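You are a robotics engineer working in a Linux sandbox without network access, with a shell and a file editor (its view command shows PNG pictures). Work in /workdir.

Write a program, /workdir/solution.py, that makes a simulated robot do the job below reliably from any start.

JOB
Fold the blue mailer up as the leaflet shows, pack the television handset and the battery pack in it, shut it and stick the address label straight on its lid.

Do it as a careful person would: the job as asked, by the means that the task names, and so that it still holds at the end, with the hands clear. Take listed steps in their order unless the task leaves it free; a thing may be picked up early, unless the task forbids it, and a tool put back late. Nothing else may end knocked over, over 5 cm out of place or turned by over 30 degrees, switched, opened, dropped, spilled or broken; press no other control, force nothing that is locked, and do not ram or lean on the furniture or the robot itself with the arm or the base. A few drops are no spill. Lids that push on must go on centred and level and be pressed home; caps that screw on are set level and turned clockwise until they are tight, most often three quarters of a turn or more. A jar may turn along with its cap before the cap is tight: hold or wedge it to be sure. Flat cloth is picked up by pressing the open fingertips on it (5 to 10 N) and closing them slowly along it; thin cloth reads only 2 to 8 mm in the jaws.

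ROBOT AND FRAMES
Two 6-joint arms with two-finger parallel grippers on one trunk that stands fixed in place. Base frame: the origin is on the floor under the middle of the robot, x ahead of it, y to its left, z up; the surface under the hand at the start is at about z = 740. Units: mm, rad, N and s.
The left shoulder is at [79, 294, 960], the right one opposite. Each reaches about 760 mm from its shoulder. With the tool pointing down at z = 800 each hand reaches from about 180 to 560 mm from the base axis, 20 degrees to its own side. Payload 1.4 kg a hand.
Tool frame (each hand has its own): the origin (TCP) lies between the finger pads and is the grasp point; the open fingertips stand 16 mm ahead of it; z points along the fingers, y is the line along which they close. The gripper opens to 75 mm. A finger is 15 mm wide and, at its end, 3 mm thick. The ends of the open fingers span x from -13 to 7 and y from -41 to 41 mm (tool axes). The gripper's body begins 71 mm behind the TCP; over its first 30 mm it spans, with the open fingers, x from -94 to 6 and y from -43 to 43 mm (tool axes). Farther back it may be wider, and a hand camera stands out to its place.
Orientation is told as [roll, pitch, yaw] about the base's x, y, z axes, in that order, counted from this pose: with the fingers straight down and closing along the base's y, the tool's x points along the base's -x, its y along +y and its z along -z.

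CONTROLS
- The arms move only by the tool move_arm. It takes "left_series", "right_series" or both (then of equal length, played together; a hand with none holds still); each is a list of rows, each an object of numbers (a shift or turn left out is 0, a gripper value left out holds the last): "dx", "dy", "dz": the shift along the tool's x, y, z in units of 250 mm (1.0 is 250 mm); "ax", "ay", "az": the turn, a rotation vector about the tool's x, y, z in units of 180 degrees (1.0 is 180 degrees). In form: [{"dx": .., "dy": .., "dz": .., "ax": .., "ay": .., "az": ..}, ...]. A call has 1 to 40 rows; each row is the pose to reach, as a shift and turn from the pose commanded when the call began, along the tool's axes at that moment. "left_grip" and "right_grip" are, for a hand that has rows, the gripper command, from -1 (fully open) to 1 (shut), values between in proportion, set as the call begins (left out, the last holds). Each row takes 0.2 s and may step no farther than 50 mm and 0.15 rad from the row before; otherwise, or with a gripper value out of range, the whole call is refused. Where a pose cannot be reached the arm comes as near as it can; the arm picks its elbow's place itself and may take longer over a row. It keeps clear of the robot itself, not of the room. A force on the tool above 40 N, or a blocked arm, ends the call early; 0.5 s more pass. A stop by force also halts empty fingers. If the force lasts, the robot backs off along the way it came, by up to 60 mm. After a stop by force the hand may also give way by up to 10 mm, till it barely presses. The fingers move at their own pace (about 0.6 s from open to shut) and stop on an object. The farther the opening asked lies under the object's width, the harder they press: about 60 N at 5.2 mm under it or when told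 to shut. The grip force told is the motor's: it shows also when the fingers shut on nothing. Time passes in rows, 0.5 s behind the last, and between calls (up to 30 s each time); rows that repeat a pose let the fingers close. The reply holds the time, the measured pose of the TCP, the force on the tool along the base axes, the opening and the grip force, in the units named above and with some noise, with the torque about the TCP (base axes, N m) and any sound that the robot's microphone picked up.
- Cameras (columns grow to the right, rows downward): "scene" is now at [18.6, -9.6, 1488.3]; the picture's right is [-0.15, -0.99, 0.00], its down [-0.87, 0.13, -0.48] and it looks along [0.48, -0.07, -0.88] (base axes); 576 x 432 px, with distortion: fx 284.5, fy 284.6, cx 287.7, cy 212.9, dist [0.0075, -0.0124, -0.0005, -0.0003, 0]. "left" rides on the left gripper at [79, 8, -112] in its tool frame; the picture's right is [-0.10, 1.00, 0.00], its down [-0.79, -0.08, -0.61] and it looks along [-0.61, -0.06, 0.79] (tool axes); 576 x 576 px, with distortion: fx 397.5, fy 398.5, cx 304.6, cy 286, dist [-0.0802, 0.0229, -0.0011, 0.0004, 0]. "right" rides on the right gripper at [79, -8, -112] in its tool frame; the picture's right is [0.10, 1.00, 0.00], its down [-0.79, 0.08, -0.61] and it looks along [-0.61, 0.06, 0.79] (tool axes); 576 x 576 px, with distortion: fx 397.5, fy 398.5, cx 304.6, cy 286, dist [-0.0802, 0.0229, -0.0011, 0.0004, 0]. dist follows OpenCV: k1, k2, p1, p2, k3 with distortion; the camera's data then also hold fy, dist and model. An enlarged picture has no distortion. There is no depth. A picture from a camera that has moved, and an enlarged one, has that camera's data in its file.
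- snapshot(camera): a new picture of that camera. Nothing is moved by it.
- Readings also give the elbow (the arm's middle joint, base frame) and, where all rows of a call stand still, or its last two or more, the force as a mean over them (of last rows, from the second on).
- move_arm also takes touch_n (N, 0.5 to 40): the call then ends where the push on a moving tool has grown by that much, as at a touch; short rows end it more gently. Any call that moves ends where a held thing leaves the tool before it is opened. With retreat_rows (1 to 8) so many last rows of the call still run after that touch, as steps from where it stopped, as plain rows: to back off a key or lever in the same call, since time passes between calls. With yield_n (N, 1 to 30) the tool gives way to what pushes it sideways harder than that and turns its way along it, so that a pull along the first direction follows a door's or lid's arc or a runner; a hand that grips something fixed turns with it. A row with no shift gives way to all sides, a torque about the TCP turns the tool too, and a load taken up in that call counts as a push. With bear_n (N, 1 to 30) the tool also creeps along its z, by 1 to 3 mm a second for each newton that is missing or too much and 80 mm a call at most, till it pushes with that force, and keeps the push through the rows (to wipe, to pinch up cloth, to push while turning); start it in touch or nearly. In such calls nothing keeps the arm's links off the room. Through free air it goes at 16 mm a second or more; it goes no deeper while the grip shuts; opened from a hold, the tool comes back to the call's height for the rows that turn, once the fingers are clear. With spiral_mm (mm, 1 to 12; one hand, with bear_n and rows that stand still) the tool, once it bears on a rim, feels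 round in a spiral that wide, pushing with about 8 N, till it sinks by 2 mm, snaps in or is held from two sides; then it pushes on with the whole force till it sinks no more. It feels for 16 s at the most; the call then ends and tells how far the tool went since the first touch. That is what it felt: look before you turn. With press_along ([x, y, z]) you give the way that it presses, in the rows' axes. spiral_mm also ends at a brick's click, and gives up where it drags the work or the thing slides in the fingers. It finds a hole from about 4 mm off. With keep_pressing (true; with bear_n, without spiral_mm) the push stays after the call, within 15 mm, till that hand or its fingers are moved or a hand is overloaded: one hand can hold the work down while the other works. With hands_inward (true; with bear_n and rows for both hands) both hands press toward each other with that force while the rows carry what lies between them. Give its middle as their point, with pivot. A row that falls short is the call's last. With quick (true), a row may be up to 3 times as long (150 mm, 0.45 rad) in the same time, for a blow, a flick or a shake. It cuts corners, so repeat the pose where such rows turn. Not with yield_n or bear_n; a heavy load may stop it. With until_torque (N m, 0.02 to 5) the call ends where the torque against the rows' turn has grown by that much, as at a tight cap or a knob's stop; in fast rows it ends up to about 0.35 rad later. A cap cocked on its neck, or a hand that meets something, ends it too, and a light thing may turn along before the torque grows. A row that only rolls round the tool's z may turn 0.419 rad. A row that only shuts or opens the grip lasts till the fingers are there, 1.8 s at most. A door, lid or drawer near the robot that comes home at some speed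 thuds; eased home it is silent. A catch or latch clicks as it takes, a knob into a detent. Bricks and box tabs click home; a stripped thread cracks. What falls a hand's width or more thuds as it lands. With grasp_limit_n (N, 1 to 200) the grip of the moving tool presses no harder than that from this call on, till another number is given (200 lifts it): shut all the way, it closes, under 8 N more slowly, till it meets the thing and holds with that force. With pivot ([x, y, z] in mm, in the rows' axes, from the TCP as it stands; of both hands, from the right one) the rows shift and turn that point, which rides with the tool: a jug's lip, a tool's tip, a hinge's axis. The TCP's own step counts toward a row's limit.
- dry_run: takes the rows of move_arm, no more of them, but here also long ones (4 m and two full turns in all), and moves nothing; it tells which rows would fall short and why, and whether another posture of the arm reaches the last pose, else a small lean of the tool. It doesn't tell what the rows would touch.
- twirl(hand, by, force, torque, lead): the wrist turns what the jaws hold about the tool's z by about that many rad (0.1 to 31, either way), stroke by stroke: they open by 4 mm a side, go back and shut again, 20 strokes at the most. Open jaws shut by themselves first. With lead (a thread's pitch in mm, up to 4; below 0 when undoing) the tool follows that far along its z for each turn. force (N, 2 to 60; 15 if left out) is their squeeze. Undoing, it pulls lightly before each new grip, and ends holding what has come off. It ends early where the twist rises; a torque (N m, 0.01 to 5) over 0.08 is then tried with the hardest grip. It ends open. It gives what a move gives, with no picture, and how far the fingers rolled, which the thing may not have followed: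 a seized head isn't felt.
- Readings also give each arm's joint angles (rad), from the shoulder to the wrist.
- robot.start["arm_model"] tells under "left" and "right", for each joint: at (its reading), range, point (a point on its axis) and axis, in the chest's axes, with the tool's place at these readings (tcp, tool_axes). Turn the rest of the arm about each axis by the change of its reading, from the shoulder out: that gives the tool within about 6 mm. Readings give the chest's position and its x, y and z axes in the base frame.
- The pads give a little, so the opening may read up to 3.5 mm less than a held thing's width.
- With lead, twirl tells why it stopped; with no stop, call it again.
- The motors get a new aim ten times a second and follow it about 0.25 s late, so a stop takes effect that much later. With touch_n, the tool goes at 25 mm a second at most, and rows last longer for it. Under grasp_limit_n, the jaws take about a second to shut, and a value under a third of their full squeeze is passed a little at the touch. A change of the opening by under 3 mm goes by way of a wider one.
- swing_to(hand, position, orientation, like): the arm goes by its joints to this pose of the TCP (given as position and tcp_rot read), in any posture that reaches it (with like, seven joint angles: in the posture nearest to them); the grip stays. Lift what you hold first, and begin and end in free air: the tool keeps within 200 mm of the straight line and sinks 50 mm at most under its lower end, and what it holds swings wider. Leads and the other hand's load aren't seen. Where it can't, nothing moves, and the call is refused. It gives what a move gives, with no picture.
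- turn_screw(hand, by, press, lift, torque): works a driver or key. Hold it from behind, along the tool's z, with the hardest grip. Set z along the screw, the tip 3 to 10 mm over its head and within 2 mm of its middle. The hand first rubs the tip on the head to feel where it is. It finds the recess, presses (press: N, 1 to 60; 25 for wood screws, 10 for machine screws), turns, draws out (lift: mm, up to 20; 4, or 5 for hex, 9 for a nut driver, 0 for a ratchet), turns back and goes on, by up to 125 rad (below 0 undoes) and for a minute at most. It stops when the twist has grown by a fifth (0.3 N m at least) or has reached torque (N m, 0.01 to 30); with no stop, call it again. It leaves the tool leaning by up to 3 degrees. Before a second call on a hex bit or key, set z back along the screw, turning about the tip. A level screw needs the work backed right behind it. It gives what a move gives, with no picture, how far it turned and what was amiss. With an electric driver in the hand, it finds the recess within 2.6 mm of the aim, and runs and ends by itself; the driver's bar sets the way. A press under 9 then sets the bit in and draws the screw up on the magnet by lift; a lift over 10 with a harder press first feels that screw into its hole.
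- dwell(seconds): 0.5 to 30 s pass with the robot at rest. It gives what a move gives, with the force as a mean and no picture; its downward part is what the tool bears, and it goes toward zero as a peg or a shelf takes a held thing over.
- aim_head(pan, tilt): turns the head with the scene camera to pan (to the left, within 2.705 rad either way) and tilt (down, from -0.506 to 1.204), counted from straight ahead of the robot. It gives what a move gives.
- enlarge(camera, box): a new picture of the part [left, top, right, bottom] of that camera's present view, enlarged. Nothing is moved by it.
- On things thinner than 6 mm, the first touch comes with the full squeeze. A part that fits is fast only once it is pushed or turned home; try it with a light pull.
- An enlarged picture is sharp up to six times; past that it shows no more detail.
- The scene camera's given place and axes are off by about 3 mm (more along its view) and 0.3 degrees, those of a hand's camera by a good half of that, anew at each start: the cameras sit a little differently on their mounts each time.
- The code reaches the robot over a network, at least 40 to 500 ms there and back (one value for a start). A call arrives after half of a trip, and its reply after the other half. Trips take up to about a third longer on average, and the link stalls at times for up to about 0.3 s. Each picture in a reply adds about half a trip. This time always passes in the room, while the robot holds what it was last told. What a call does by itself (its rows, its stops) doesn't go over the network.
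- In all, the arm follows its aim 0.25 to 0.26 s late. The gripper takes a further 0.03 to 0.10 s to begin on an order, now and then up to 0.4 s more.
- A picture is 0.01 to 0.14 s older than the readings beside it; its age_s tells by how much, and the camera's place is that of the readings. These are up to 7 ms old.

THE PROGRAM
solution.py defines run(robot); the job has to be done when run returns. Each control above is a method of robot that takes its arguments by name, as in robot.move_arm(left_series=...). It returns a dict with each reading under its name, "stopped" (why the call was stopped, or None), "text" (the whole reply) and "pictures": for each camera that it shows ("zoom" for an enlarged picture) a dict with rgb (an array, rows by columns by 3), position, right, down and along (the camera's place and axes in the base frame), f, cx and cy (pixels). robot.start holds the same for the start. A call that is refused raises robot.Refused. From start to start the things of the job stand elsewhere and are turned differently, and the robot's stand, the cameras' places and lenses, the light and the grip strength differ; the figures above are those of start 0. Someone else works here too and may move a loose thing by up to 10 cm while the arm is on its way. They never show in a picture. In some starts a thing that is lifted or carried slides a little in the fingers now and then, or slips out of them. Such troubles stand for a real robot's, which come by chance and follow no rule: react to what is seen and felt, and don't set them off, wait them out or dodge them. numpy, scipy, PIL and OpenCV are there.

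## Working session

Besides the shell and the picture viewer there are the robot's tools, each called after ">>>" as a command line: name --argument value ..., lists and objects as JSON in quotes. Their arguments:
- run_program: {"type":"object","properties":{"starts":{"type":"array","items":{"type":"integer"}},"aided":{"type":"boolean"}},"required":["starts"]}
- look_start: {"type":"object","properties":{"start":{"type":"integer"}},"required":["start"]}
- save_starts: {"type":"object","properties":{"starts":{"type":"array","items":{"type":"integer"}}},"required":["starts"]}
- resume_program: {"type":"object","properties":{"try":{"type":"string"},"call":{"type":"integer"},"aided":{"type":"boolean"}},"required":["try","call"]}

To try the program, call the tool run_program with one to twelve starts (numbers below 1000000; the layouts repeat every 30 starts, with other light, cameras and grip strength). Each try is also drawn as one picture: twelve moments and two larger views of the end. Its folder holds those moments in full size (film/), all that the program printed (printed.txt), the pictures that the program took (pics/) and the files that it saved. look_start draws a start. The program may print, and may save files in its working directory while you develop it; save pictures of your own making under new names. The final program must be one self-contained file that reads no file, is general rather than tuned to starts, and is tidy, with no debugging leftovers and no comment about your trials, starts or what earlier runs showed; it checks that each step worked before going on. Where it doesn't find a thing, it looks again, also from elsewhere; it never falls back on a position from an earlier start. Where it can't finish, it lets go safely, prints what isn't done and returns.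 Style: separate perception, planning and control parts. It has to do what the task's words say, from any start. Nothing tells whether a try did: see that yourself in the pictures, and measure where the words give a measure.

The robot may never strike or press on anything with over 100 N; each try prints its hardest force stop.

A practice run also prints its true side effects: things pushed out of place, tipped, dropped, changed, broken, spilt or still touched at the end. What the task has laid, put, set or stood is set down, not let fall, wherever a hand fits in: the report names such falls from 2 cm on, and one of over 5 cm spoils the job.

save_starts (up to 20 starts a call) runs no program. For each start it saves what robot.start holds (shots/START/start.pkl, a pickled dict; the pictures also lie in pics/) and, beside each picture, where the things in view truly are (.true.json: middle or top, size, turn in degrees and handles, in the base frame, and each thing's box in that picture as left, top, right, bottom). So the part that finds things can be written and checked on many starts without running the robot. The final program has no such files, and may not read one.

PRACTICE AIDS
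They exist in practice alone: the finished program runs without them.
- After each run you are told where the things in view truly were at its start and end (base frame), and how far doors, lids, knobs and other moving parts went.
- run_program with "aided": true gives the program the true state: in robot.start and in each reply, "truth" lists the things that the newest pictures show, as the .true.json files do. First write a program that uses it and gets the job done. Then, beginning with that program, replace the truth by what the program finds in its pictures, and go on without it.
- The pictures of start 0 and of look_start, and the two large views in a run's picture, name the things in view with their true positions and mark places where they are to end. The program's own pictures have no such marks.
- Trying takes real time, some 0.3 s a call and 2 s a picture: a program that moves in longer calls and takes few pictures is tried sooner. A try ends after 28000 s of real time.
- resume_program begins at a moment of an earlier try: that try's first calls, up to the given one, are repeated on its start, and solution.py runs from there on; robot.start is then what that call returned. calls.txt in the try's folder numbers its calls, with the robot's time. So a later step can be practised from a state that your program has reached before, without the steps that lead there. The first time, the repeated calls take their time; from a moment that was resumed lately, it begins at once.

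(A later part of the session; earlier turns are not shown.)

```bash
cd /workdir; cat src/i_run.py src/e_job.py
```

```text
    # ---- choosing the next step from what is seen ----

    def lies_at(self, goal, within, turned):
        place = self.mailer.place
        return place.distance(goal) < within and abs(wrap(place.yaw - goal.yaw)) < turned

    def at(self, goal, slide, step, within=14.0, holder=None):
        """A step, or first the slide that brings the mailer to where the step is done."""
        name = "slide the mailer to " + step.name
        eased = self.attempts[name]
        if self.holder == holder and self.lies_at(goal, within + 3 * eased, within / 3 + eased):
            return step
        return Step(name, partial(slide, goal))

    def falls_short(self, crease, least, step):
        """Whether a crease needs a step; with each attempt a little less will do."""
        return self.mailer.angles[crease] < least - 3 * self.attempts[step.name]

    def next_fold(self):
        """The next step toward the open tray; None once that stands."""
        angles = self.mailer.angles
        if angles["back"] < 35:
            wing = Step("raise a wing", self.open_wing, {("wing", RIGHT): 28})
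            lid = Step("raise the lid", self.raise_lid, {"back": 45, "lid": 0, ("wing", RIGHT): 28})
            return self.at(FLAT_PLACE, self.shift_to, wing if angles["wing", RIGHT] < 17 else lid)
        if self.locked or max(angles["outer", side] for side in SIDES) > 20:
            return self.next_side_wall()
        return self.at(WORK_PLACE, self.shift_to, self.next_wall_or_ear() or self.next_side_wall())

    def next_wall_or_ear(self):
        angles = self.mailer.angles
        back = Step("fold the back wall", self.fold_back_wall, {"back": 82, "lid": -33, ("wing", RIGHT): 22}
                    | {("back ear", side): -12 for side in SIDES})
        front = Step("fold the front wall", self.fold_front_wall, {"front": 82})
        for wall, step in (("back", back), ("front", front)):
            untouched = max(angles[wall + " ear", side] for side in SIDES) < 25
            if untouched and self.falls_short(wall, 77, step):
                return step
        for side in (LEFT, RIGHT):
            name = HAND_NAME[side]
            nudge = Step(f"free the {name} back ear", partial(self.nudge_back_ear, side), {("back ear", side): 38})
            if self.falls_short(("back ear", side), 24, nudge):
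                return nudge
            walls = [wall for wall in ("front", "back") if angles[wall + " ear", side] < 72]
            if walls:
                return Step(f"fold the {name} ears", partial(self.fold_ears, side, walls),
                            {(wall + " ear", side): 89 for wall in walls})
        return None

    def next_side_wall(self):
        for side in (side for side in SIDES if side not in self.locked):
            name, outer, top, inner = HAND_NAME[side], ("outer", side), ("top", side), ("inner", side)
            angles, rolled = self.mailer.angles, {outer: 90, top: 90, inner: 90}
            step = Step(f"press the {name} wall home", partial(self.press_side_wall, side), rolled)
            stands = angles[outer] > 80 and angles[top] + angles[inner] > 160
            if self.body.clicks >= TABS or stands and self.attempts[step.name] > 2:
                self.locked.add(side)
                self.body.clicks = 0
                continue
            if angles[outer] <= 33 or angles[top] + angles[inner] <= 38:
                step = Step(f"raise the {name} wall", partial(self.raise_side_wall, side),
                            {outer: 52, top: 33, inner: 33})
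            elif not stands:
                step = Step(f"lock the {name} wall", partial(self.lock_side_wall, side), rolled)
            return self.at(WORK_PLACE, self.bring_tray, step, 16) if self.locked else step
        return None

    def next_packing(self):
        for thing in (HANDSET, BATTERY):
            if thing not in self.packed:
                return self.at(WORK_PLACE, self.bring_tray,
                               Step(f"pack the {thing.name}", partial(self.fetch, thing)), 21)
        return None

    def fetch(self, thing):
        place = self.locate(thing)
        if self.choose_grasp(place, PACKING[thing][0], (PACKING[thing][1],)) is None:
            self.stow(thing, place)
            place = self.locate(thing)
        self.pack(thing, place)

    def next_shutting(self):
        """The next step toward the shut lid; None once it is shut."""
        angles = self.mailer.angles
        slope = angles["back"] + angles["lid"]
        if slope > 174:
            return None
        if slope < 100:
            jobs = [("flap", 52, RIGHT, LID_PLACES, Step("fold the tuck flap", self.fold_flap, {"flap": 63}))]
            for side in SIDES:
                wing, name = ("wing", side), HAND_NAME[side]
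                jobs += [(wing, 45, side, WING_PLACES,
                          Step(f"turn the {name} wing", partial(self.fold_wing, side), {wing: 58})),
                         (wing, 85, side, LID_PLACES,
                          Step(f"crease the {name} wing", partial(self.flatten_wing, side), {wing: 92}))]
            for crease, least, side, places, step in jobs:
                if self.falls_short(crease, least, step):
                    return self.at(places[side], partial(self.bring_tray, holder=-side), step, 17, -side)
        crease = Step("crease the lid", self.crease_lid, {"lid": 48})
        tuck = Step("tuck the lid in", self.tuck_flap, {"lid": 90, "flap": 88})
        return self.at(SHUT_PLACE, self.bring_tray, crease if slope < 122 else tuck, 18)

    def next_labelling(self):
        if self.label is not None:
            rub = Step("rub the label down", self.rub_label)
            return None if self.rubbed or self.attempts[rub.name] > 2 else rub
        if LABEL not in self.things:
            return Step("find the label", partial(self.locate, LABEL))
        grasp, place = self.choose_label_grasp(self.things[LABEL])
        return self.at(place, self.turn_box, Step("stick the label on", partial(self.stick_label, grasp)), 20)

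    def take_stock(self, picture):
        """Note what is in the open tray, or where the label is on the shut lid."""
        place, angles = self.mailer.place, self.mailer.angles
        slope = angles["back"] + angles["lid"]
        if len(self.locked) == len(SIDES) and slope < 100:
            self.packed = {thing for thing in PACKING if share_inside(picture, place, thing) > 0.2}
            log("   inside", np.round([share_inside(picture, place, t) * 100 for t in PACKING]))  # DEV
        if slope > 165:
            self.label = label_on_lid(picture, place, LABEL_SPOT[2] + 2)
            log("   label", self.label)  # DEV

    def work_through(self, choose):
        """Do the steps that are chosen, looking after each, until none is left."""
        self.attempts.clear()
        while step := choose():
            self.attempts[step.name] += 1
            if self.attempts[step.name] > MOST_ATTEMPTS:
                raise Setback(f"the attempts to {step.name} failed")
            log(f"--- {step.name} (call {DEV['n']})")  # DEV
            try:
                step.act()
            except Setback as setback:
                print(f"Trying to {step.name}: {setback}.")
                log("!!! setback", setback)  # DEV
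                self.recover()
            self.take_stock(self.persist(partial(self.look, step.expected)))
            DEV.get("after", lambda *_: 0)(self, step)  # DEV

    def recover(self):
        """Put down what is carried, let go of the card and draw both hands back."""
        self.holder = None
        if self.carried and self.hands[LEFT].gap > 30:
            with suppress(Setback):
                self.lay_aside(self.hands[LEFT].point() + 10 * UP)
        self.carried = None
        for side, hand in self.hands.items():
            with suppress(Setback):
                unloaded = Way(hand.point(), hand.pose()[1], rows=3)
                self.body.insist({side: [unloaded]}, {side: min(hand.gap + 14, OPEN)}, grasp_limit_n=200)
                if hand.point()[2] < TABLE + 120:
                    back = hand.way.moved(-45 * hand.way.axes @ UP)
                    self.body.insist({side: [back, self.overhead(side, back, 130)]}, step=20, free=True)

    def persist(self, act):
        """Try something until it works."""
        for attempts_left in reversed(range(MOST_ATTEMPTS)):
            try:
                return act()
            except Setback as setback:
                log("!!! setback", setback)  # DEV
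                self.recover()
                if not attempts_left:
                    raise
                print(f"Trying again: {setback}.")

    def survey(self, stations):
        self.find_blank()
        self.calibrate(stations(self.mailer.place))

    def clear_table(self):
        for thing in (HANDSET, BATTERY):
            self.locate(thing)
        for thing in (HANDSET, BATTERY):
            if in_the_way(thing, self.things[thing]):
                self.stow(thing, self.things[thing])

    def prepare(self):
        """Calibrate the hands, clear the table and bring the blank to where it is folded."""
        self.body.call("aim_head", pan=0.0, tilt=1.07)
        self.persist(partial(self.survey, first_stations))
        self.persist(self.clear_table)
        self.persist(partial(self.square_up, FLAT_PLACE))
        self.persist(partial(self.survey, working_stations))


def run(robot):
    job = Job(robot)
    stages = {"fold the tray": job.next_fold, "pack it": job.next_packing,
              "shut it": job.next_shutting, "label it": job.next_labelling}
    undone = list(stages)
    try:
        job.prepare()
        for name, choose in stages.items():
            job.work_through(choose)
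            undone.remove(name)
        print(f"Done; the label is {abs(job.label.yaw):.0f} degrees off straight.")
    except Setback as setback:
        print(f"Giving up, as {setback}. Not done: {', '.join(undone)}.")
        job.recover()
    with suppress(Setback):
        job.park()


# ======================================================================================
# The job
# ======================================================================================

MOST_ATTEMPTS = 5
Step = namedtuple("Step", "name act expected", defaults=[{}])


class Job:
    def __init__(self, robot):
        self.body = Body(robot)
        self.hands = self.body.hands
        self.go = self.body.go
        self.eyes = Eyes(self.body)
        self.mailer = None
        self.holder = None          # the hand that grips the tray's wall
        self.carried = None         # the thing in the left hand, and its grasp
        self.things = {}            # where the loose things were last seen
        self.packed = set()
        self.label = None           # where the label is on the lid
        self.rubbed = False
        self.attempts = Counter()
        self.locked = set()         # the side walls whose tabs have clicked

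    # ---- moves that all steps share ----

    @staticmethod
    def parking(side):
        return Way(vec(250, -330 * side, 985), TOOL_DOWN)

    def park(self, sides=SIDES, gaps=None):
        self.go({side: [self.parking(side)] for side in sides}, gaps, step=45, free=True)

    def withdraw(self):
        """Take the free hands to where their cameras see the whole mailer; tell which they are."""
        sides = [side for side in SIDES if side != self.holder]
        self.go({side: [watching(self.mailer.place, side)] for side in sides}, dict.fromkeys(sides, 0),
                step=45, free=True)
        return sides

    def overhead(self, side, way, height=110.0):
        """A way above another one, drawn in toward the shoulder to stay within reach."""
        rise = max(TABLE + height - way.point[2], 0)
        inward = unit((self.parking(side).point - way.point) * (1, 1, 0))
        return way.moved(UP * rise + inward * max(rise - 60, 0) * 0.6)

    def reach(self, ways, gaps=None):
        """Bring hands from above to ways that lie in free air."""
        tracks = {side: [self.overhead(side, way), self.overhead(side, way, 75), way]
                  for side, way in ways.items()}
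        self.go(tracks, gaps, step=45, free=True)

    def bear(self, ways, force=None):
        """Set the fingers down softly from just above their ways and press."""
        self.go({side: [way.moved(UP * 3, rows=2), way.moved(force=-UP * 2, rows=4),
                        way.moved(force=-UP * 4, rows=2), way.moved(force=-UP * force) if force else way]
                 for side, way in ways.items()})

    def lift_off(self, sides, height=50.0):
        """Take the load off the fingers where they stand, and raise them."""
        tracks = {}
        for side in sides:
            way = self.hands[side].way
            way = replace(way, point=self.hands[side].point(way.at))
            tracks[side] = [way.moved(force=UP * way.force[2] / 2), way.moved(UP * 4, rows=2),
                            way.moved(UP * height)]
        self.go(tracks)

    def crease(self, side):
        """Push harder if a fold has not gone all the way; hold it, easing off as the crease gives."""
        hand = self.hands[side]
        way = hand.way
        for _ in range(2):
            if (way.point - hand.point(way.at)) @ unit(way.force) > 4:
                hand.learn_lead()
                self.go({side: [way.moved(force=way.force, rows=4)]})
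        self.go({side: [way.moved(force=0.9 * way.force, rows=30)]})
        self.body.wait(6)

    def pry(self, side, name, edge, axes, holder, top):
        """Raise a flat panel by friction on its edge, and keep the finger behind it."""
        inward = self.mailer.place.axes @ np.cross(PANELS[name].axis, UP)
        ways = [replace(prying(self.mailer, name, edge, slope, axes), rows=2)
                for slope in (0, 0, *between(0, top, 6))]
        outside = ways[0].moved(-9 * inward - UP)
        holder = holder.moved(force=-16 * UP)
        self.reach({side: outside.moved(UP * 14), -side: holder.moved(UP * 14)},
                   dict.fromkeys(SIDES, 0))
        self.bear({-side: holder})
        for _ in range(4):
            self.bear({side: outside}, 4)
            self.go({side: [ways[0].moved(force=ways[0].force - 4 * UP, rows=9)],
                     -side: [resisting(holder, ways[0])]})
            DEV["chunk"] = DEV.get("pry chunk", 40)  # DEV
            self.go({side: ways, -side: [resisting(holder, way) for way in ways]})
            if self.hands[side].push() @ inward > 1.0:
                return
            self.go({side: [ways[-1].moved(-20 * inward), outside.moved(20 * UP)], -side: [holder]})
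        raise Setback("an edge of the card keeps slipping off the finger")

    # ---- finding the blank and calibrating the hands ----

    def find_blank(self):
        """Find the flat blank with the hands out of the way."""
        self.park(gaps=dict.fromkeys(SIDES, 0))
        coarse = match_blank(self.eyes.scene())
        if coarse is None:
            raise Setback("the flat blank is not in view")
        picture = self.eyes.scene(coarse.world(RIM_POINTS))
        place = fit_blank(picture, coarse)
        if place is None:
            raise Setback("the blank's outline does not fit")
        self.mailer = Mailer(place, dict.fromkeys(PANELS, 0.0))
        DEV["place"] = place  # DEV

    def calibrate(self, stations):
        pictures, place = [], self.mailer.place
        for ways in stations:
            self.go({side: [way] for side, way in ways.items()}, step=45, free=True)
            pictures += [(side, self.eyes.hand(side)) for side in ways]
        self.park()
        pictures.append((Calibration.SCENE, self.eyes.scene(place.world(RIM_POINTS))))
        after = fit_blank(pictures[-1][1], place)
        if after is None or after.distance(place) > 3 or abs(after.yaw - place.yaw) > 1:
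            raise Setback("the blank was moved during the calibration")
        calibration = self.eyes.calibration
        counts = calibration.learn(after, pictures)
        self.mailer.place = Place(*calibration.places[-1])
        if min(counts[side] for side in SIDES) < 2:
            raise Setback("a hand's camera did not see enough of the blank")

    # ---- finding the mailer as it is folded ----

    def look(self, expected):
        """Find the mailer's place and angles with the head and the free hands; give the head's picture."""
        guesses = [self.mailer.angles, {**self.mailer.angles, **expected}]
        for reach in (0, 60, 90):
            sides, before = self.withdraw(), self.mailer.place
            corners = np.vstack([Shape(before, angles).corners for angles in guesses])
            margins = (40 + 1.5 * reach) * np.array([(1, 1, 1), (1, -1, 1), (-1, 1, 0), (-1, -1, 0)])
            pictures = [self.eyes.scene(np.vstack(corners + margins[:, None]))] + list(map(self.eyes.hand, sides))
            place, angles, agreement = MailerFit(pictures, before, guesses, held_by(self.locked)).solve(reach)
            DEV.get("seen", lambda *_: 0)(self, pictures, expected, place, angles, agreement)  # DEV
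            if agreement > 0.6:
                self.mailer = Mailer(place, angles)
            if agreement > 0.88 and place.distance(before) < 30:
                break
        if agreement <= 0.6:
            raise Setback("the mailer is not in view")
        DEV.get("mend", lambda *_: 0)(self)  # DEV
        return pictures[0]

    # ---- finding the loose things ----

    def locate(self, thing):
        """Look for a thing with the head, then with the hand on its side out of the way and as the eye."""
        side = RIGHT if thing is LABEL else LEFT
        region = np.array([(x, -y * side, TABLE) for x in (200, 680) for y in (60, 600)])
        self.park([side])
        place = find_thing(self.eyes.scene(region), thing)
        for x, y in ((330, 150), (300, 400), (430, 260), (230, 280)):
            if place is None:
                station = viewing(vec(x, -y * side, TABLE + 190), vec(x + 130, -(y + 40) * side, TABLE))
                self.go({side: [station]}, {side: OPEN}, step=45, free=True)
                place = find_thing(self.eyes.scene(region), thing) or find_thing(self.eyes.hand(side), thing)
        if place is None:
            raise Setback(f"the {thing.name} is not in view")
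        self.things[thing] = place
        return place

    def locate_closely(self, thing, near):
        """Look at a thing with the hand that hovers over it; None if that does not show it."""
        return find_thing(self.eyes.hand(RIGHT if thing is LABEL else LEFT), thing, near)
```

```bash
cd /workdir; cat src/f_walls.py src/d_control.py
```

```text
    # ---- sliding the blank ----

    def slide(self, path, points, splay=14.0):
        """Press both hands on the card and take it through the places of a path."""
        tracks = {}
        for side, point in points.items():
            spots = [place.world(point) for place in path]
            drags = [10 * TABLE_FRICTION * step / max(np.linalg.norm(step), 15)
                     for step in np.diff(spots, axis=0)]
            tracks[side] = [Way(spot, dragging(side, spot, splay), drag - 10 * UP)
                            for spot, drag in zip(spots, [np.zeros(3)] + drags)]
        self.reach({side: track[0].moved(UP * 14) for side, track in tracks.items()},
                   dict.fromkeys(SIDES, 0))
        self.bear({side: track[0] for side, track in tracks.items()}, 10)
        self.go({side: [replace(track[0], force=track[1].force)] + track[1:] for side, track in tracks.items()},
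                step=15)
        for _ in range(4):
            lags = {side: (track[-1].point - self.hands[side].point()) * (1, 1, 0)
                    for side, track in tracks.items()}
            span = unit(tracks[RIGHT][-1].point - tracks[LEFT][-1].point)
            stretch = (lags[RIGHT] - lags[LEFT]) @ span * span / 2
            lags = {side: lag - side * stretch for side, lag in lags.items()}
            if max(map(np.linalg.norm, lags.values())) < 5:
                break
            self.go({side: [self.hands[side].way.moved(lag, self.hands[side].way.force, 2)]
                     for side, lag in lags.items()})
        self.lift_off(SIDES)

    def square_up(self, goal):
        """Slide and turn the flat blank to the place where it is folded."""
        for _ in range(14):
            self.find_blank()
            place = self.mailer.place
            if place.distance(goal) < 12 and abs(wrap(place.yaw - goal.yaw)) < 4:
                return
            path = route(place, goal, *hindrances(self.eyes.scene()))
            beyond = [abs(p.yaw - place.yaw) > 52 for p in path] + [True]
            path = path[:beyond.index(True)]
            self.slide(path, drag_points(path))
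        raise Setback("the blank does not follow the hands")

    # ---- the back wall ----

    def open_wing(self):
        holder = self.mailer.way((-70, 170, CARD), tool(-V, 22, unit(V + U)))
        self.pry(RIGHT, ("wing", RIGHT), (138.5, 177), turn(V, -4) @ tool(-V, 6, V), holder, 54)
        self.go({RIGHT: [self.hands[RIGHT].way.moved(self.mailer.place.axes @ vec(34, 0, -15))]}, step=12)
        self.mailer.angles["wing", RIGHT] = rest_after(54)
        self.lift_off(SIDES)

    def grip_wing(self, holder):
        """Hold the base down with the left hand and take the right wing in the other."""
        mailer, gap = self.mailer, 42
        grip = on_wing(mailer, mailer.angles["back"], mailer.angles["lid"], 0)
        if mailer.angles["back"] < 15:
            lower = TIP - vec(0, gap / 2 + 3, 0)
            ways = [replace(grip, point=mailer.place.world(point), at=lower)
                    for point in ((160, 155, 45), (156, 178, 12), (152, 178, 3), (118, 178, 3))]
        else:
            ways = [grip.moved(-back * grip.axes @ UP) for back in (48, 0)]
        self.reach({LEFT: holder.moved(UP * 14), RIGHT: ways[0]}, {RIGHT: gap, LEFT: 0})
        self.bear({LEFT: holder}, 15)
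        self.go({RIGHT: ways[1:]}, step=10)
        self.go({RIGHT: [grip.moved(rows=5)]}, {RIGHT: 0})

    def release_wing(self, wall, lid):
        """Let the creases spring back to about the given angles, and draw the fingers off."""
        free = on_wing(self.mailer, wall, lid, 0)
        self.go({RIGHT: [free]}, step=15)
        self.go({}, {RIGHT: 30})
        self.go({RIGHT: [free.moved(-50 * free.axes @ UP)]})
        self.lift_off(SIDES)

    def raise_lid(self):
        """Fold the back wall far enough for the lid to stay off the table."""
        mailer = self.mailer
        self.grip_wing(mailer.way((15, -22, CARD), tool(-U, 14, heading(30))))
        self.go({RIGHT: [on_wing(mailer, wall, min(80 - wall, 0))
                        for wall in between(mailer.angles["back"], 96)]}, step=15)
        self.body.wait(3)
        self.go({RIGHT: [on_wing(mailer, 75, 0, 0.5)]}, step=15)
        self.release_wing(49, -2)

    def fold_back_wall(self):
        """Take the wall over by the lid's wing; the lid stays upright and so bends back."""
        mailer = self.mailer
        rest, lid = mailer.angles["back"], mailer.angles["lid"]
        self.grip_wing(mailer.way((15, -32, CARD), tool(-U, 22, heading(50))))
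        self.go({LEFT: [self.hands[LEFT].way.moved(force=mailer.place.axes @ V * 3 - UP * 16)],
                 RIGHT: [on_wing(mailer, wall, np.interp(wall, (80, WALL_STOP), (lid, -62)))
                        for wall in between(rest, WALL_STOP + 7)]}, step=15)
        self.crease(RIGHT)
        self.go({RIGHT: [on_wing(mailer, 112, -48, 0.4)]}, step=15)
        self.release_wing(86, -33)

    def shift_to(self, goal):
        """Slide the blank, whose side walls still lie flat, a short way."""
        place = self.mailer.place
        goal = replace(goal, yaw=place.yaw + wrap(goal.yaw - place.yaw))
        self.slide([place, goal], {side: vec(128 * side, -12, CARD) for side in SIDES})
        self.mailer.place = goal

    # ---- the front wall and the ears ----

    def prop_front_wall(self):
        """Tip the blank up by its lid and let its front edge down on the left fingers."""
        mailer = self.mailer
        prop = mailer.way((FRONT_EDGE[0] + 9, FRONT_EDGE[1] + 10, 2), at_front_wall(0))
        self.reach({RIGHT: tipping(mailer, -10), LEFT: prop.moved(mailer.place.axes @ vec(0, -26, 12))},
                   dict.fromkeys(SIDES, 0))
        self.go({RIGHT: [tipping(mailer, angle) for angle in between(-10, 25, 4)]})
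        DEV.get("hook", lambda *_: 0)("tipped")  # DEV
        self.go({LEFT: [prop.moved(UP * 5, rows=5), prop.moved(force=-3 * UP, rows=4)]})
        self.go({RIGHT: [tipping(mailer, angle) for angle in between(25, -8, 5)]})
        DEV.get("hook", lambda *_: 0)("let down")  # DEV
        mailer.place = replace(mailer.place, x=mailer.place.x + 4)

    def fold_front_wall(self):
        mailer, ahead = self.mailer, self.mailer.place.axes @ V
        first = max(mailer.angles["front"], 16)
        flat = mailer.angles["front"] < 12
        if flat:
            self.prop_front_wall()
        else:
            self.reach({LEFT: behind_front_wall(mailer, first, 0).moved(-14 * ahead)}, {LEFT: 0})
        holder = mailer.way((10, 8, CARD), tool(heading(-14), 27, -U), -18 * UP)
        self.reach({RIGHT: holder.moved(UP * 30)}, {RIGHT: 0})
        left = self.hands[LEFT].way
        self.go({RIGHT: [holder.moved(UP * 14), holder.moved(UP * 4, -UP * 2, 5), replace(holder, rows=8)],
                 LEFT: [left, left, left.moved(force=flat * (4 * ahead - 3 * UP))]})
        DEV.get("hook", lambda *_: 0)("propped")  # DEV
        ways = [behind_front_wall(mailer, angle) for angle in (first, *between(first, WALL_STOP, 6))]
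        ways[0].rows = 6
        self.go({LEFT: ways, RIGHT: [resisting(holder, way) for way in ways]}, step=15)
        DEV.get("hook", lambda *_: 0)("over")  # DEV
        self.crease(LEFT)
        self.go({LEFT: [behind_front_wall(mailer, *way) for way in ((112, 0.4), (80, 0), (60, 0))]},
                step=15)
        self.lift_off(SIDES, 70)

    def hold_for_ears(self, side):
        """Hold the far side wall down, and make the other hand ready for the ears of its side."""
        mailer = self.mailer
        holder = mailer.way((-140 * side, -12, CARD), tool(-side * U - 0.4 * V, 22, side * U))
        self.reach({-side: holder.moved(UP * 14), side: watching(mailer.place, side)}, dict.fromkeys(SIDES, 0))
        self.bear({-side: holder}, 14)

    def nudge_back_ear(self, side):
        """Push a back ear out from under the wing."""
        mailer = self.mailer
        rest, outward = mailer.angles["back ear", side], mailer.place.axes @ U * side
        start = behind_ear(mailer, side, rest, 0, 13)
        self.hold_for_ears(side)
        self.reach({side: start.moved(40 * outward)})
        self.go({side: [start] + [behind_ear(mailer, side, a) for a in between(rest, 92)]}, step=12)
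        self.go({side: [self.hands[side].way.moved(force=self.hands[side].way.force, rows=4),
                        behind_ear(mailer, side, 60, 0), behind_ear(mailer, side, 40, 0).moved(35 * outward)]})
        self.lift_off(SIDES, 70)

    def fold_ears(self, side, walls):
        self.hold_for_ears(side)
        for wall in walls:
            self.twist_ear(side, wall)
        self.lift_off([-side], 70)

    def twist_ear(self, side, wall):
        """Take an ear in the fingers and turn it far enough for it to rest square to its wall."""
        mailer, rest = self.mailer, self.mailer.angles[wall + " ear", side]
        first = max(rest, 14)
        grip = on_ear(mailer, wall, side, first)
        astride = replace(grip, point=on_ear(mailer, wall, side, rest).point)
        self.reach({side: astride.moved(-48 * astride.axes @ UP)}, {side: 34})
        self.go({side: [astride]}, step=15)
        self.go({side: [grip.moved(rows=5)]}, {side: 0}, grasp_limit_n=25)
        self.go({side: [on_ear(mailer, wall, side, angle) for angle in between(first, 150)]})
        self.body.wait(10)
        self.go({side: [on_ear(mailer, wall, side, angle) for angle in between(150, 90)]})
        self.go({}, {side: 18}, grasp_limit_n=200)
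        self.lift_off([side], 55)

    # ---- the side walls ----

    def raise_side_wall(self, side):
        """Pry a side wall up, push it upright and crease its top."""
        mailer, holder = self.mailer, holding(self.mailer, -side)
        inner, edge, upright = ("inner", side), vec(side * 224.5, 0), at_side_wall(side, 4, -4)
        u, _, w = np.abs(folded(mailer.angles, inner, (*edge, 0)))
        if w < 13:
            self.pry(side, inner, edge, upright, holder, 54)
        else:
            first = rolling(mailer, side, WEDGE)[0].moved()
            if u > 185:
                first = mailer.way((side * (u + 12), 0, np.clip(w - 12, 4, 50)), upright)
            self.reach({side: first, -side: holder.moved(UP * 14)}, dict.fromkeys(SIDES, 0))
            self.bear({-side: holder})
        self.push_side_wall(side, rolling(mailer, side, WEDGE), holder)
        if u > 185 and self.hands[side].push() @ mailer.place.axes @ U * side > -0.8:
            raise Setback("a side wall slipped off the finger")
        self.push_side_wall(side, rolling(mailer, side, LIFT), holder)
        self.iron_ridge(side, holder)

    def push_side_wall(self, side, ways, holder, gap=0):
        DEV["chunk"] = DEV.get("roll chunk", 40)  # DEV
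        self.body.insist({side: ways, -side: [resisting(holder, way) for way in ways]}, {side: gap}, step=10)

    def iron_ridge(self, side, holder):
        """Press the narrow strip at the top of a raised side wall flat."""
        mailer = self.mailer
        for ways in (((3.5, 4),), ((4.5, 12), (5.5, 22, 6), (5.5, 22, 16))):
            self.push_side_wall(side, [ironing(mailer, side, *way) for way in ways], holder)
        eased = ironing(mailer, side, 2, 2, 5)
        self.go({side: [eased, eased.moved(mailer.place.axes @ vec(75 * side, 0, 22))], -side: [holder]}, step=20)
        self.lift_off([-side], 80)

    def press_side_wall(self, side):
        """Press on the ridge of a side wall whose tabs stand in their slots, till they click."""
        mailer, holder = self.mailer, holding(self.mailer, -side)
        self.reach({side: ironing(mailer, side, 0, 0, 1, 76).moved(14 * UP), -side: holder.moved(UP * 14)},
                   dict.fromkeys(SIDES, 0))
        self.bear({-side: holder})
        for ways in (((0, 0), (0.5, 4, 4)), ((1, 14, 6),), ((2, 22, 8),)):
            if self.body.clicks < TABS:
                self.push_side_wall(side, [ironing(mailer, side, *way, lean=76) for way in ways], holder)
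        self.lift_off(SIDES, 40)

    def lock_side_wall(self, side):
        """Tuck a creased side wall's inner panel in and stroke it down till its tabs click."""
        mailer, holder = self.mailer, holding(self.mailer, -side)
        first = rolling(mailer, side, STRADDLE)[0].moved(mailer.place.axes @ vec(16 * side, 0, 14))
        self.reach({side: first, -side: holder.moved(UP * 14)}, {side: STRADDLE[0], -side: 0})
        self.bear({-side: holder})
        for stroke in (STRADDLE, *TUCK):
            self.push_side_wall(side, rolling(mailer, side, stroke), holder, stroke[0])
        self.lock_tabs(side)
        self.lift_off([side], 100)
        self.lift_off([-side], 80)

    def lock_tabs(self, side):
        """Pinch the wall and stroke it downward till both of its tabs have clicked."""
        mailer, move = self.mailer, self.body.insist
        for grip in (11, 15, 21):
            move({side: [pinching(mailer, side, 28, 2, 3)]}, {side: 11.5})
            move({side: [pinching(mailer, side, 26, 5, 6)]}, {side: 0}, grasp_limit_n=grip)
            rolled = self.hands[side].gap > 2.5 * CARD
            if rolled:
                move({side: [pinching(mailer, side, height, grip - 1) for height in (22, 16, 12)]})
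                move({side: [pinching(mailer, side, 14, 0, 3)]})
            move({}, {side: 18}, grasp_limit_n=200)
            if self.body.clicks >= TABS or not rolled:
                break


# ======================================================================================
# Control: the two hands
# ======================================================================================

STIFFNESS = vec(80, 80, 80, 10, 10, 10) * 1000      # of the joints, N mm / rad
FRICTION = vec(350, 1050, 950, 70, 70, 70)          # of the joints, N mm
MOST_BEND = vec(142, 0.43)                          # mm, rad: beyond it an arm counts as blocked
MOST_ROWS = 40
STEADY_ELBOW = 0.6                                  # rad: a straighter arm shakes in free air

TRUNK = vec(153, 851)                               # front and top of the trunk's plate
HULL = np.array([(87, 0, -122, 32), (0, 0, 0, 26), (0, 0, -40, 45), (-44, 0, -110, 50),
                 (-44, 0, -166, 50)] + [(x, y, -80, 29) for x in (-81, -5) for y in (-50, 50)])

Row = namedtuple("Row", "tcp axes goal drift way")


def apart(a, b):
    """Distance and angle (rad) between two poses."""
    return np.linalg.norm(a.tcp - b.tcp), np.linalg.norm(rotvec(a.axes.T @ b.axes))


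def blend(a, b, share):
    """A row part of the way from one row to the next."""
    twist = rotvec(a.axes.T @ b.axes)
    return b._replace(tcp=a.tcp + (b.tcp - a.tcp) * share, axes=a.axes @ rotation(twist * share))


def trunk_gap(tcp, axes):
    """The room between the trunk and balls that enclose the hand."""
    out = (tcp + HULL[:, :3] @ axes.T)[:, ::2] - TRUNK
    return (np.linalg.norm(out.clip(0), axis=1) + out.max(1).clip(None, 0) - HULL[:, 3]).min()


class Hand:
    """One arm: what it reads, how far off that reading is, and what it was last told."""

    def __init__(self, side, start):
        self.side, self.name = side, HAND_NAME[side]
        self.arm = Arm(start["arm_model"][self.name], vec(*start["chest position"]))
        self.offset = np.zeros(6)
        self.sag = np.zeros(6)
        self.lead = np.zeros(6)
        self.read(start)
        self.resync()
        self.astray = False

    def read(self, reply):
        self.read_tcp = vec(*reply[self.name + "_position"])
        self.read_axes = (Rotation.from_euler("xyz", reply[self.name + "_tcp_rot"]).as_matrix()
                          @ TOOL_DOWN)
        joints = vec(*reply[self.name + "_joint angles"])[Arm.MOVING]
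        self.joints = self.arm.solve(self.read_tcp, self.read_axes, joints)[0]
        self.force = vec(*reply[self.name + "_wrist_force"])
        self.gap = reply[self.name + "_finger_gap"]

    def pose(self):
        return self.arm.pose(self.joints + self.offset)

    def point(self, at=TIP):
        tcp, axes = self.pose()
        return tcp + axes @ at

    @property
    def way(self):
        return self.told.way

    def push(self):
        """The force that the fingers exert, judged by how far the joints are deflected."""
        command = self.arm.solve(self.told.tcp, self.told.axes, self.joints)[0]
        torque = STIFFNESS * (command - self.joints - self.sag) - FRICTION * self.told.drift
        levers = self.arm.jacobian(self.joints + self.offset, self.way.at)[:3].T
        return np.linalg.lstsq(levers / FRICTION[:, None], torque / FRICTION, rcond=None)[0]

    def slack(self, way):
        """How many degrees the joints are from their limits at a way; below zero out of reach."""
        joints, start = self.arm.home, Way(*self.arm.pose(self.arm.home), at=np.zeros(3))
        for share in (0.3, 0.6, 1):
            stage = start.toward(way, share)
            joints, error = self.arm.solve(stage.tcp, stage.axes, joints)
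        joints = joints - self.offset
        room = np.degrees(min(*(joints - self.arm.low), *(self.arm.high - joints), joints[Arm.ELBOW] - STEADY_ELBOW))
        return min(room - error, trunk_gap(way.tcp, way.axes))

    def resync(self):
        """After a stop the arm's aim is roughly where it stands."""
        way = Way(self.point(), self.pose()[1])
        self.told, self.astray = Row(self.read_tcp, self.read_axes, self.joints, np.zeros(6), way), True

    def fall_short(self, rows, short):
        """A call ended between two rows: the arm's aim is known only roughly."""
        share = np.clip(1 - short / max(apart(*rows)[0], 0.1), 0, 1)
        self.told, self.astray = blend(*rows, share), True

    def recalibrate(self, offset):
        self.offset = offset
        tcp, axes = self.arm.pose(self.told.goal + offset)
        self.told = self.told._replace(way=Way(tcp + axes @ TIP, axes))

    def learn_sag(self):
        self.sag = np.clip(self.sag + 0.6 * (self.told.goal - self.joints), -0.03, 0.03)

    def learn_lead(self):
        """Aim beyond the present way by what the joints lag, for as long as the push lasts."""
        self.lead = np.clip(self.lead + self.told.goal - self.joints, -0.2, 0.2)

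    def plan(self, ways, leeway):
        """Commands that make the soft joints follow the ways, within some mm, and push as they say."""
        goal, drift, rows = self.told.goal, self.told.drift, []
        low, high = self.arm.low + 0.02, self.arm.high - 0.02
        for way in ways:
            true, error = self.arm.solve(way.tcp, way.axes, goal + self.offset)
            if error > leeway:
                raise Setback(f"the {self.name} hand does not reach {way.point.round()}")
            drift = np.clip(drift + (true - self.offset - goal) / 0.004, -1, 1)
            goal = true - self.offset
            jacobian = self.arm.jacobian(true, way.at)
            bend = jacobian[:3].T @ way.force / STIFFNESS
            strain = np.linalg.norm((jacobian @ bend).reshape(2, 3), axis=1) / MOST_BEND
            self.lead = self.lead * way.force.any()
            command = goal + self.sag + self.lead + bend / max(*strain, 1) + FRICTION * drift / STIFFNESS
            rows.append(Row(*self.arm.pose(np.clip(command, low, high)), goal, drift, way))
        return rows

    def series(self, rows):
        tcp, axes = self.told.tcp, self.told.axes
        steps = [np.r_[axes.T @ (row.tcp - tcp) / 250, rotvec(axes.T @ row.axes) / np.pi]
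                 for row in rows]
        return [dict(zip(("dx", "dy", "dz", "ax", "ay", "az"), step.tolist())) for step in steps]


class Body:
    """Moves both hands along ways given in the base frame."""

    def __init__(self, robot):
        self.robot = robot
        self.hands = {side: Hand(side, robot.start) for side in SIDES}
        self.clicks = 0

    def call(self, name, **arguments):
        try:
            reply = getattr(self.robot, name)(**arguments)
        except self.robot.Refused as refusal:
            raise Setback(f"the robot refused: {refusal}") from refusal
        if "left_position" in reply:
            for hand in self.hands.values():
                hand.read(reply)
        self.clicks += "".join(re.findall(r"heard:.*", reply["text"])).count("click")
        trace(self, name, reply)  # DEV
        return reply

    def wait(self, seconds):
        self.call("dwell", seconds=seconds)

    def go(self, ways, gaps=None, step=30.0, free=False, **options):
        """Play the ways of one or both hands together; `free` says that they end in free air."""
        gaps = gaps or {}
        ways = {**{side: [self.hands[side].way] for side in gaps}, **ways}
        rows = self._rows(self._interpolated(ways, step), 70 if free else 6)
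        check_rows(self, rows)  # DEV
        grips = {HAND_NAME[side] + "_grip": 1 - 2 * gap / OPEN for side, gap in gaps.items()}
        most = MOST_ROWS
        most = DEV.pop("chunk", most)  # DEV
        for first in range(0, len(next(iter(rows.values()))), most):
            part = {side: rows[side][first:first + most] for side in rows}
            series = {HAND_NAME[s] + "_series": self.hands[s].series(part[s]) for s in part}
            before = {side: self.hands[side].told for side in part}
            for side in part:
                self.hands[side].told = part[side][-1]
            reply = self.call("move_arm", **series, **grips, **options)
            if reply["stopped"]:
                for hand in self.hands.values():
                    hand.resync()
                raise (Slip if "left the tool" in reply["stopped"] else Setback)(reply["stopped"])
            short = re.search(r"out of reach.*?\(row (\d+):.*?short by ([\d.]+) mm", reply["text"])
            if short:
                index = int(short[1]) - 1
                for side in part:
                    self.hands[side].fall_short(([before[side]] + part[side])[index:index + 2],
                                                float(short[2]))
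                if first + index < len(rows[side]) - 3:
                    raise Setback("a hand could not follow its way")
        if free:
            for side in rows:
                self.settle(self.hands[side])

    def insist(self, ways, gaps=None, **options):
        """Go on to the ends of the ways even if card that lay between the fingers gives way."""
        for _ in range(4):
            try:
                return self.go(ways, gaps, **options)
            except Slip:
                ways = {side: track[-1:] for side, track in ways.items()}

    def settle(self, hand):
        """In free air: restore the arm's aim if it was lost, else learn how it sags."""
        if hand.astray:
            angles = Rotation.from_matrix(hand.told.axes @ TOOL_DOWN).as_euler("xyz")
            with suppress(Setback):
                self.call("swing_to", hand=hand.name, position=hand.told.tcp.tolist(),
                          orientation=angles.tolist(), like=np.insert(hand.joints, 2, 0).tolist())
                hand.astray = False
        else:
            hand.learn_sag()

    def _interpolated(self, ways, step):
        legs = max(map(len, ways.values()))
        tracks = {side: [self.hands[side].way] + track + track[-1:] * (legs - len(track))
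                  for side, track in ways.items()}
        fine = {side: [] for side in ways}
        for leg in range(legs):
            pairs = {side: track[leg:leg + 2] for side, track in tracks.items()}
            count = 1
            for a, b in pairs.values():
                shift, angle = apart(a, b)
                count = max(count, b.rows if b is not a else 1, shift / step, angle / 0.12,
                            np.linalg.norm(a.force - b.force) / 5)
            count = int(np.ceil(count))
            for side, (a, b) in pairs.items():
                fine[side] += [a.toward(b, (i + 1) / count) for i in range(count)]
        return fine

    def _rows(self, ways, leeway):
        plans = {side: self.hands[side].plan(track, leeway) for side, track in ways.items()}
        rows = {side: [self.hands[side].told] for side in plans}
        for targets in zip(*plans.values()):
            strides = [apart(rows[side][-1], row) for side, row in zip(plans, targets)]
            count = int(np.ceil(max(max(shift / 48, angle / 0.145, 1) for shift, angle in strides)))
            for side, row in zip(plans, targets):
                last = rows[side][-1]
                rows[side] += [blend(last, row, (i + 1) / count) for i in range(count)]
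        return {side: track[1:] + track[-1:] for side, track in rows.items()}


class Eyes:
    """Takes pictures, with the cameras' poses corrected."""

    def __init__(self, body):
        self.body = body
        pictures = body.robot.start["pictures"]
        self.calibration = Calibration(body.hands, pictures)
        self.overview = Picture(pictures["scene"])

    def scene(self, points=None):
        """The head's view, enlarged to the given points."""
        if points is None:
            data = self.body.call("snapshot", camera="scene")["pictures"]["scene"]
            self.overview = Picture(data)
        else:
            pixels, size = self.overview.project(points), self.overview.size
            low = np.clip(pixels.min(0) - 10, 0, size - 40)
            high = np.clip(pixels.max(0) + 10, low + 40, size)
            box = np.r_[low, high].round().astype(int).tolist()
            data = self.body.call("enlarge", camera="scene", box=box)["pictures"]["zoom"]
        return self._picture(Calibration.SCENE, data)

    def hand(self, side):
        name = HAND_NAME[side]
        return self._picture(side, self.body.call("snapshot", camera=name)["pictures"][name])

    def _picture(self, camera, data):
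        picture = self.calibration.picture(camera, data)
        picture.hands = [(*hand.pose(), hand.gap) for hand in self.body.hands.values()]
        return picture
```

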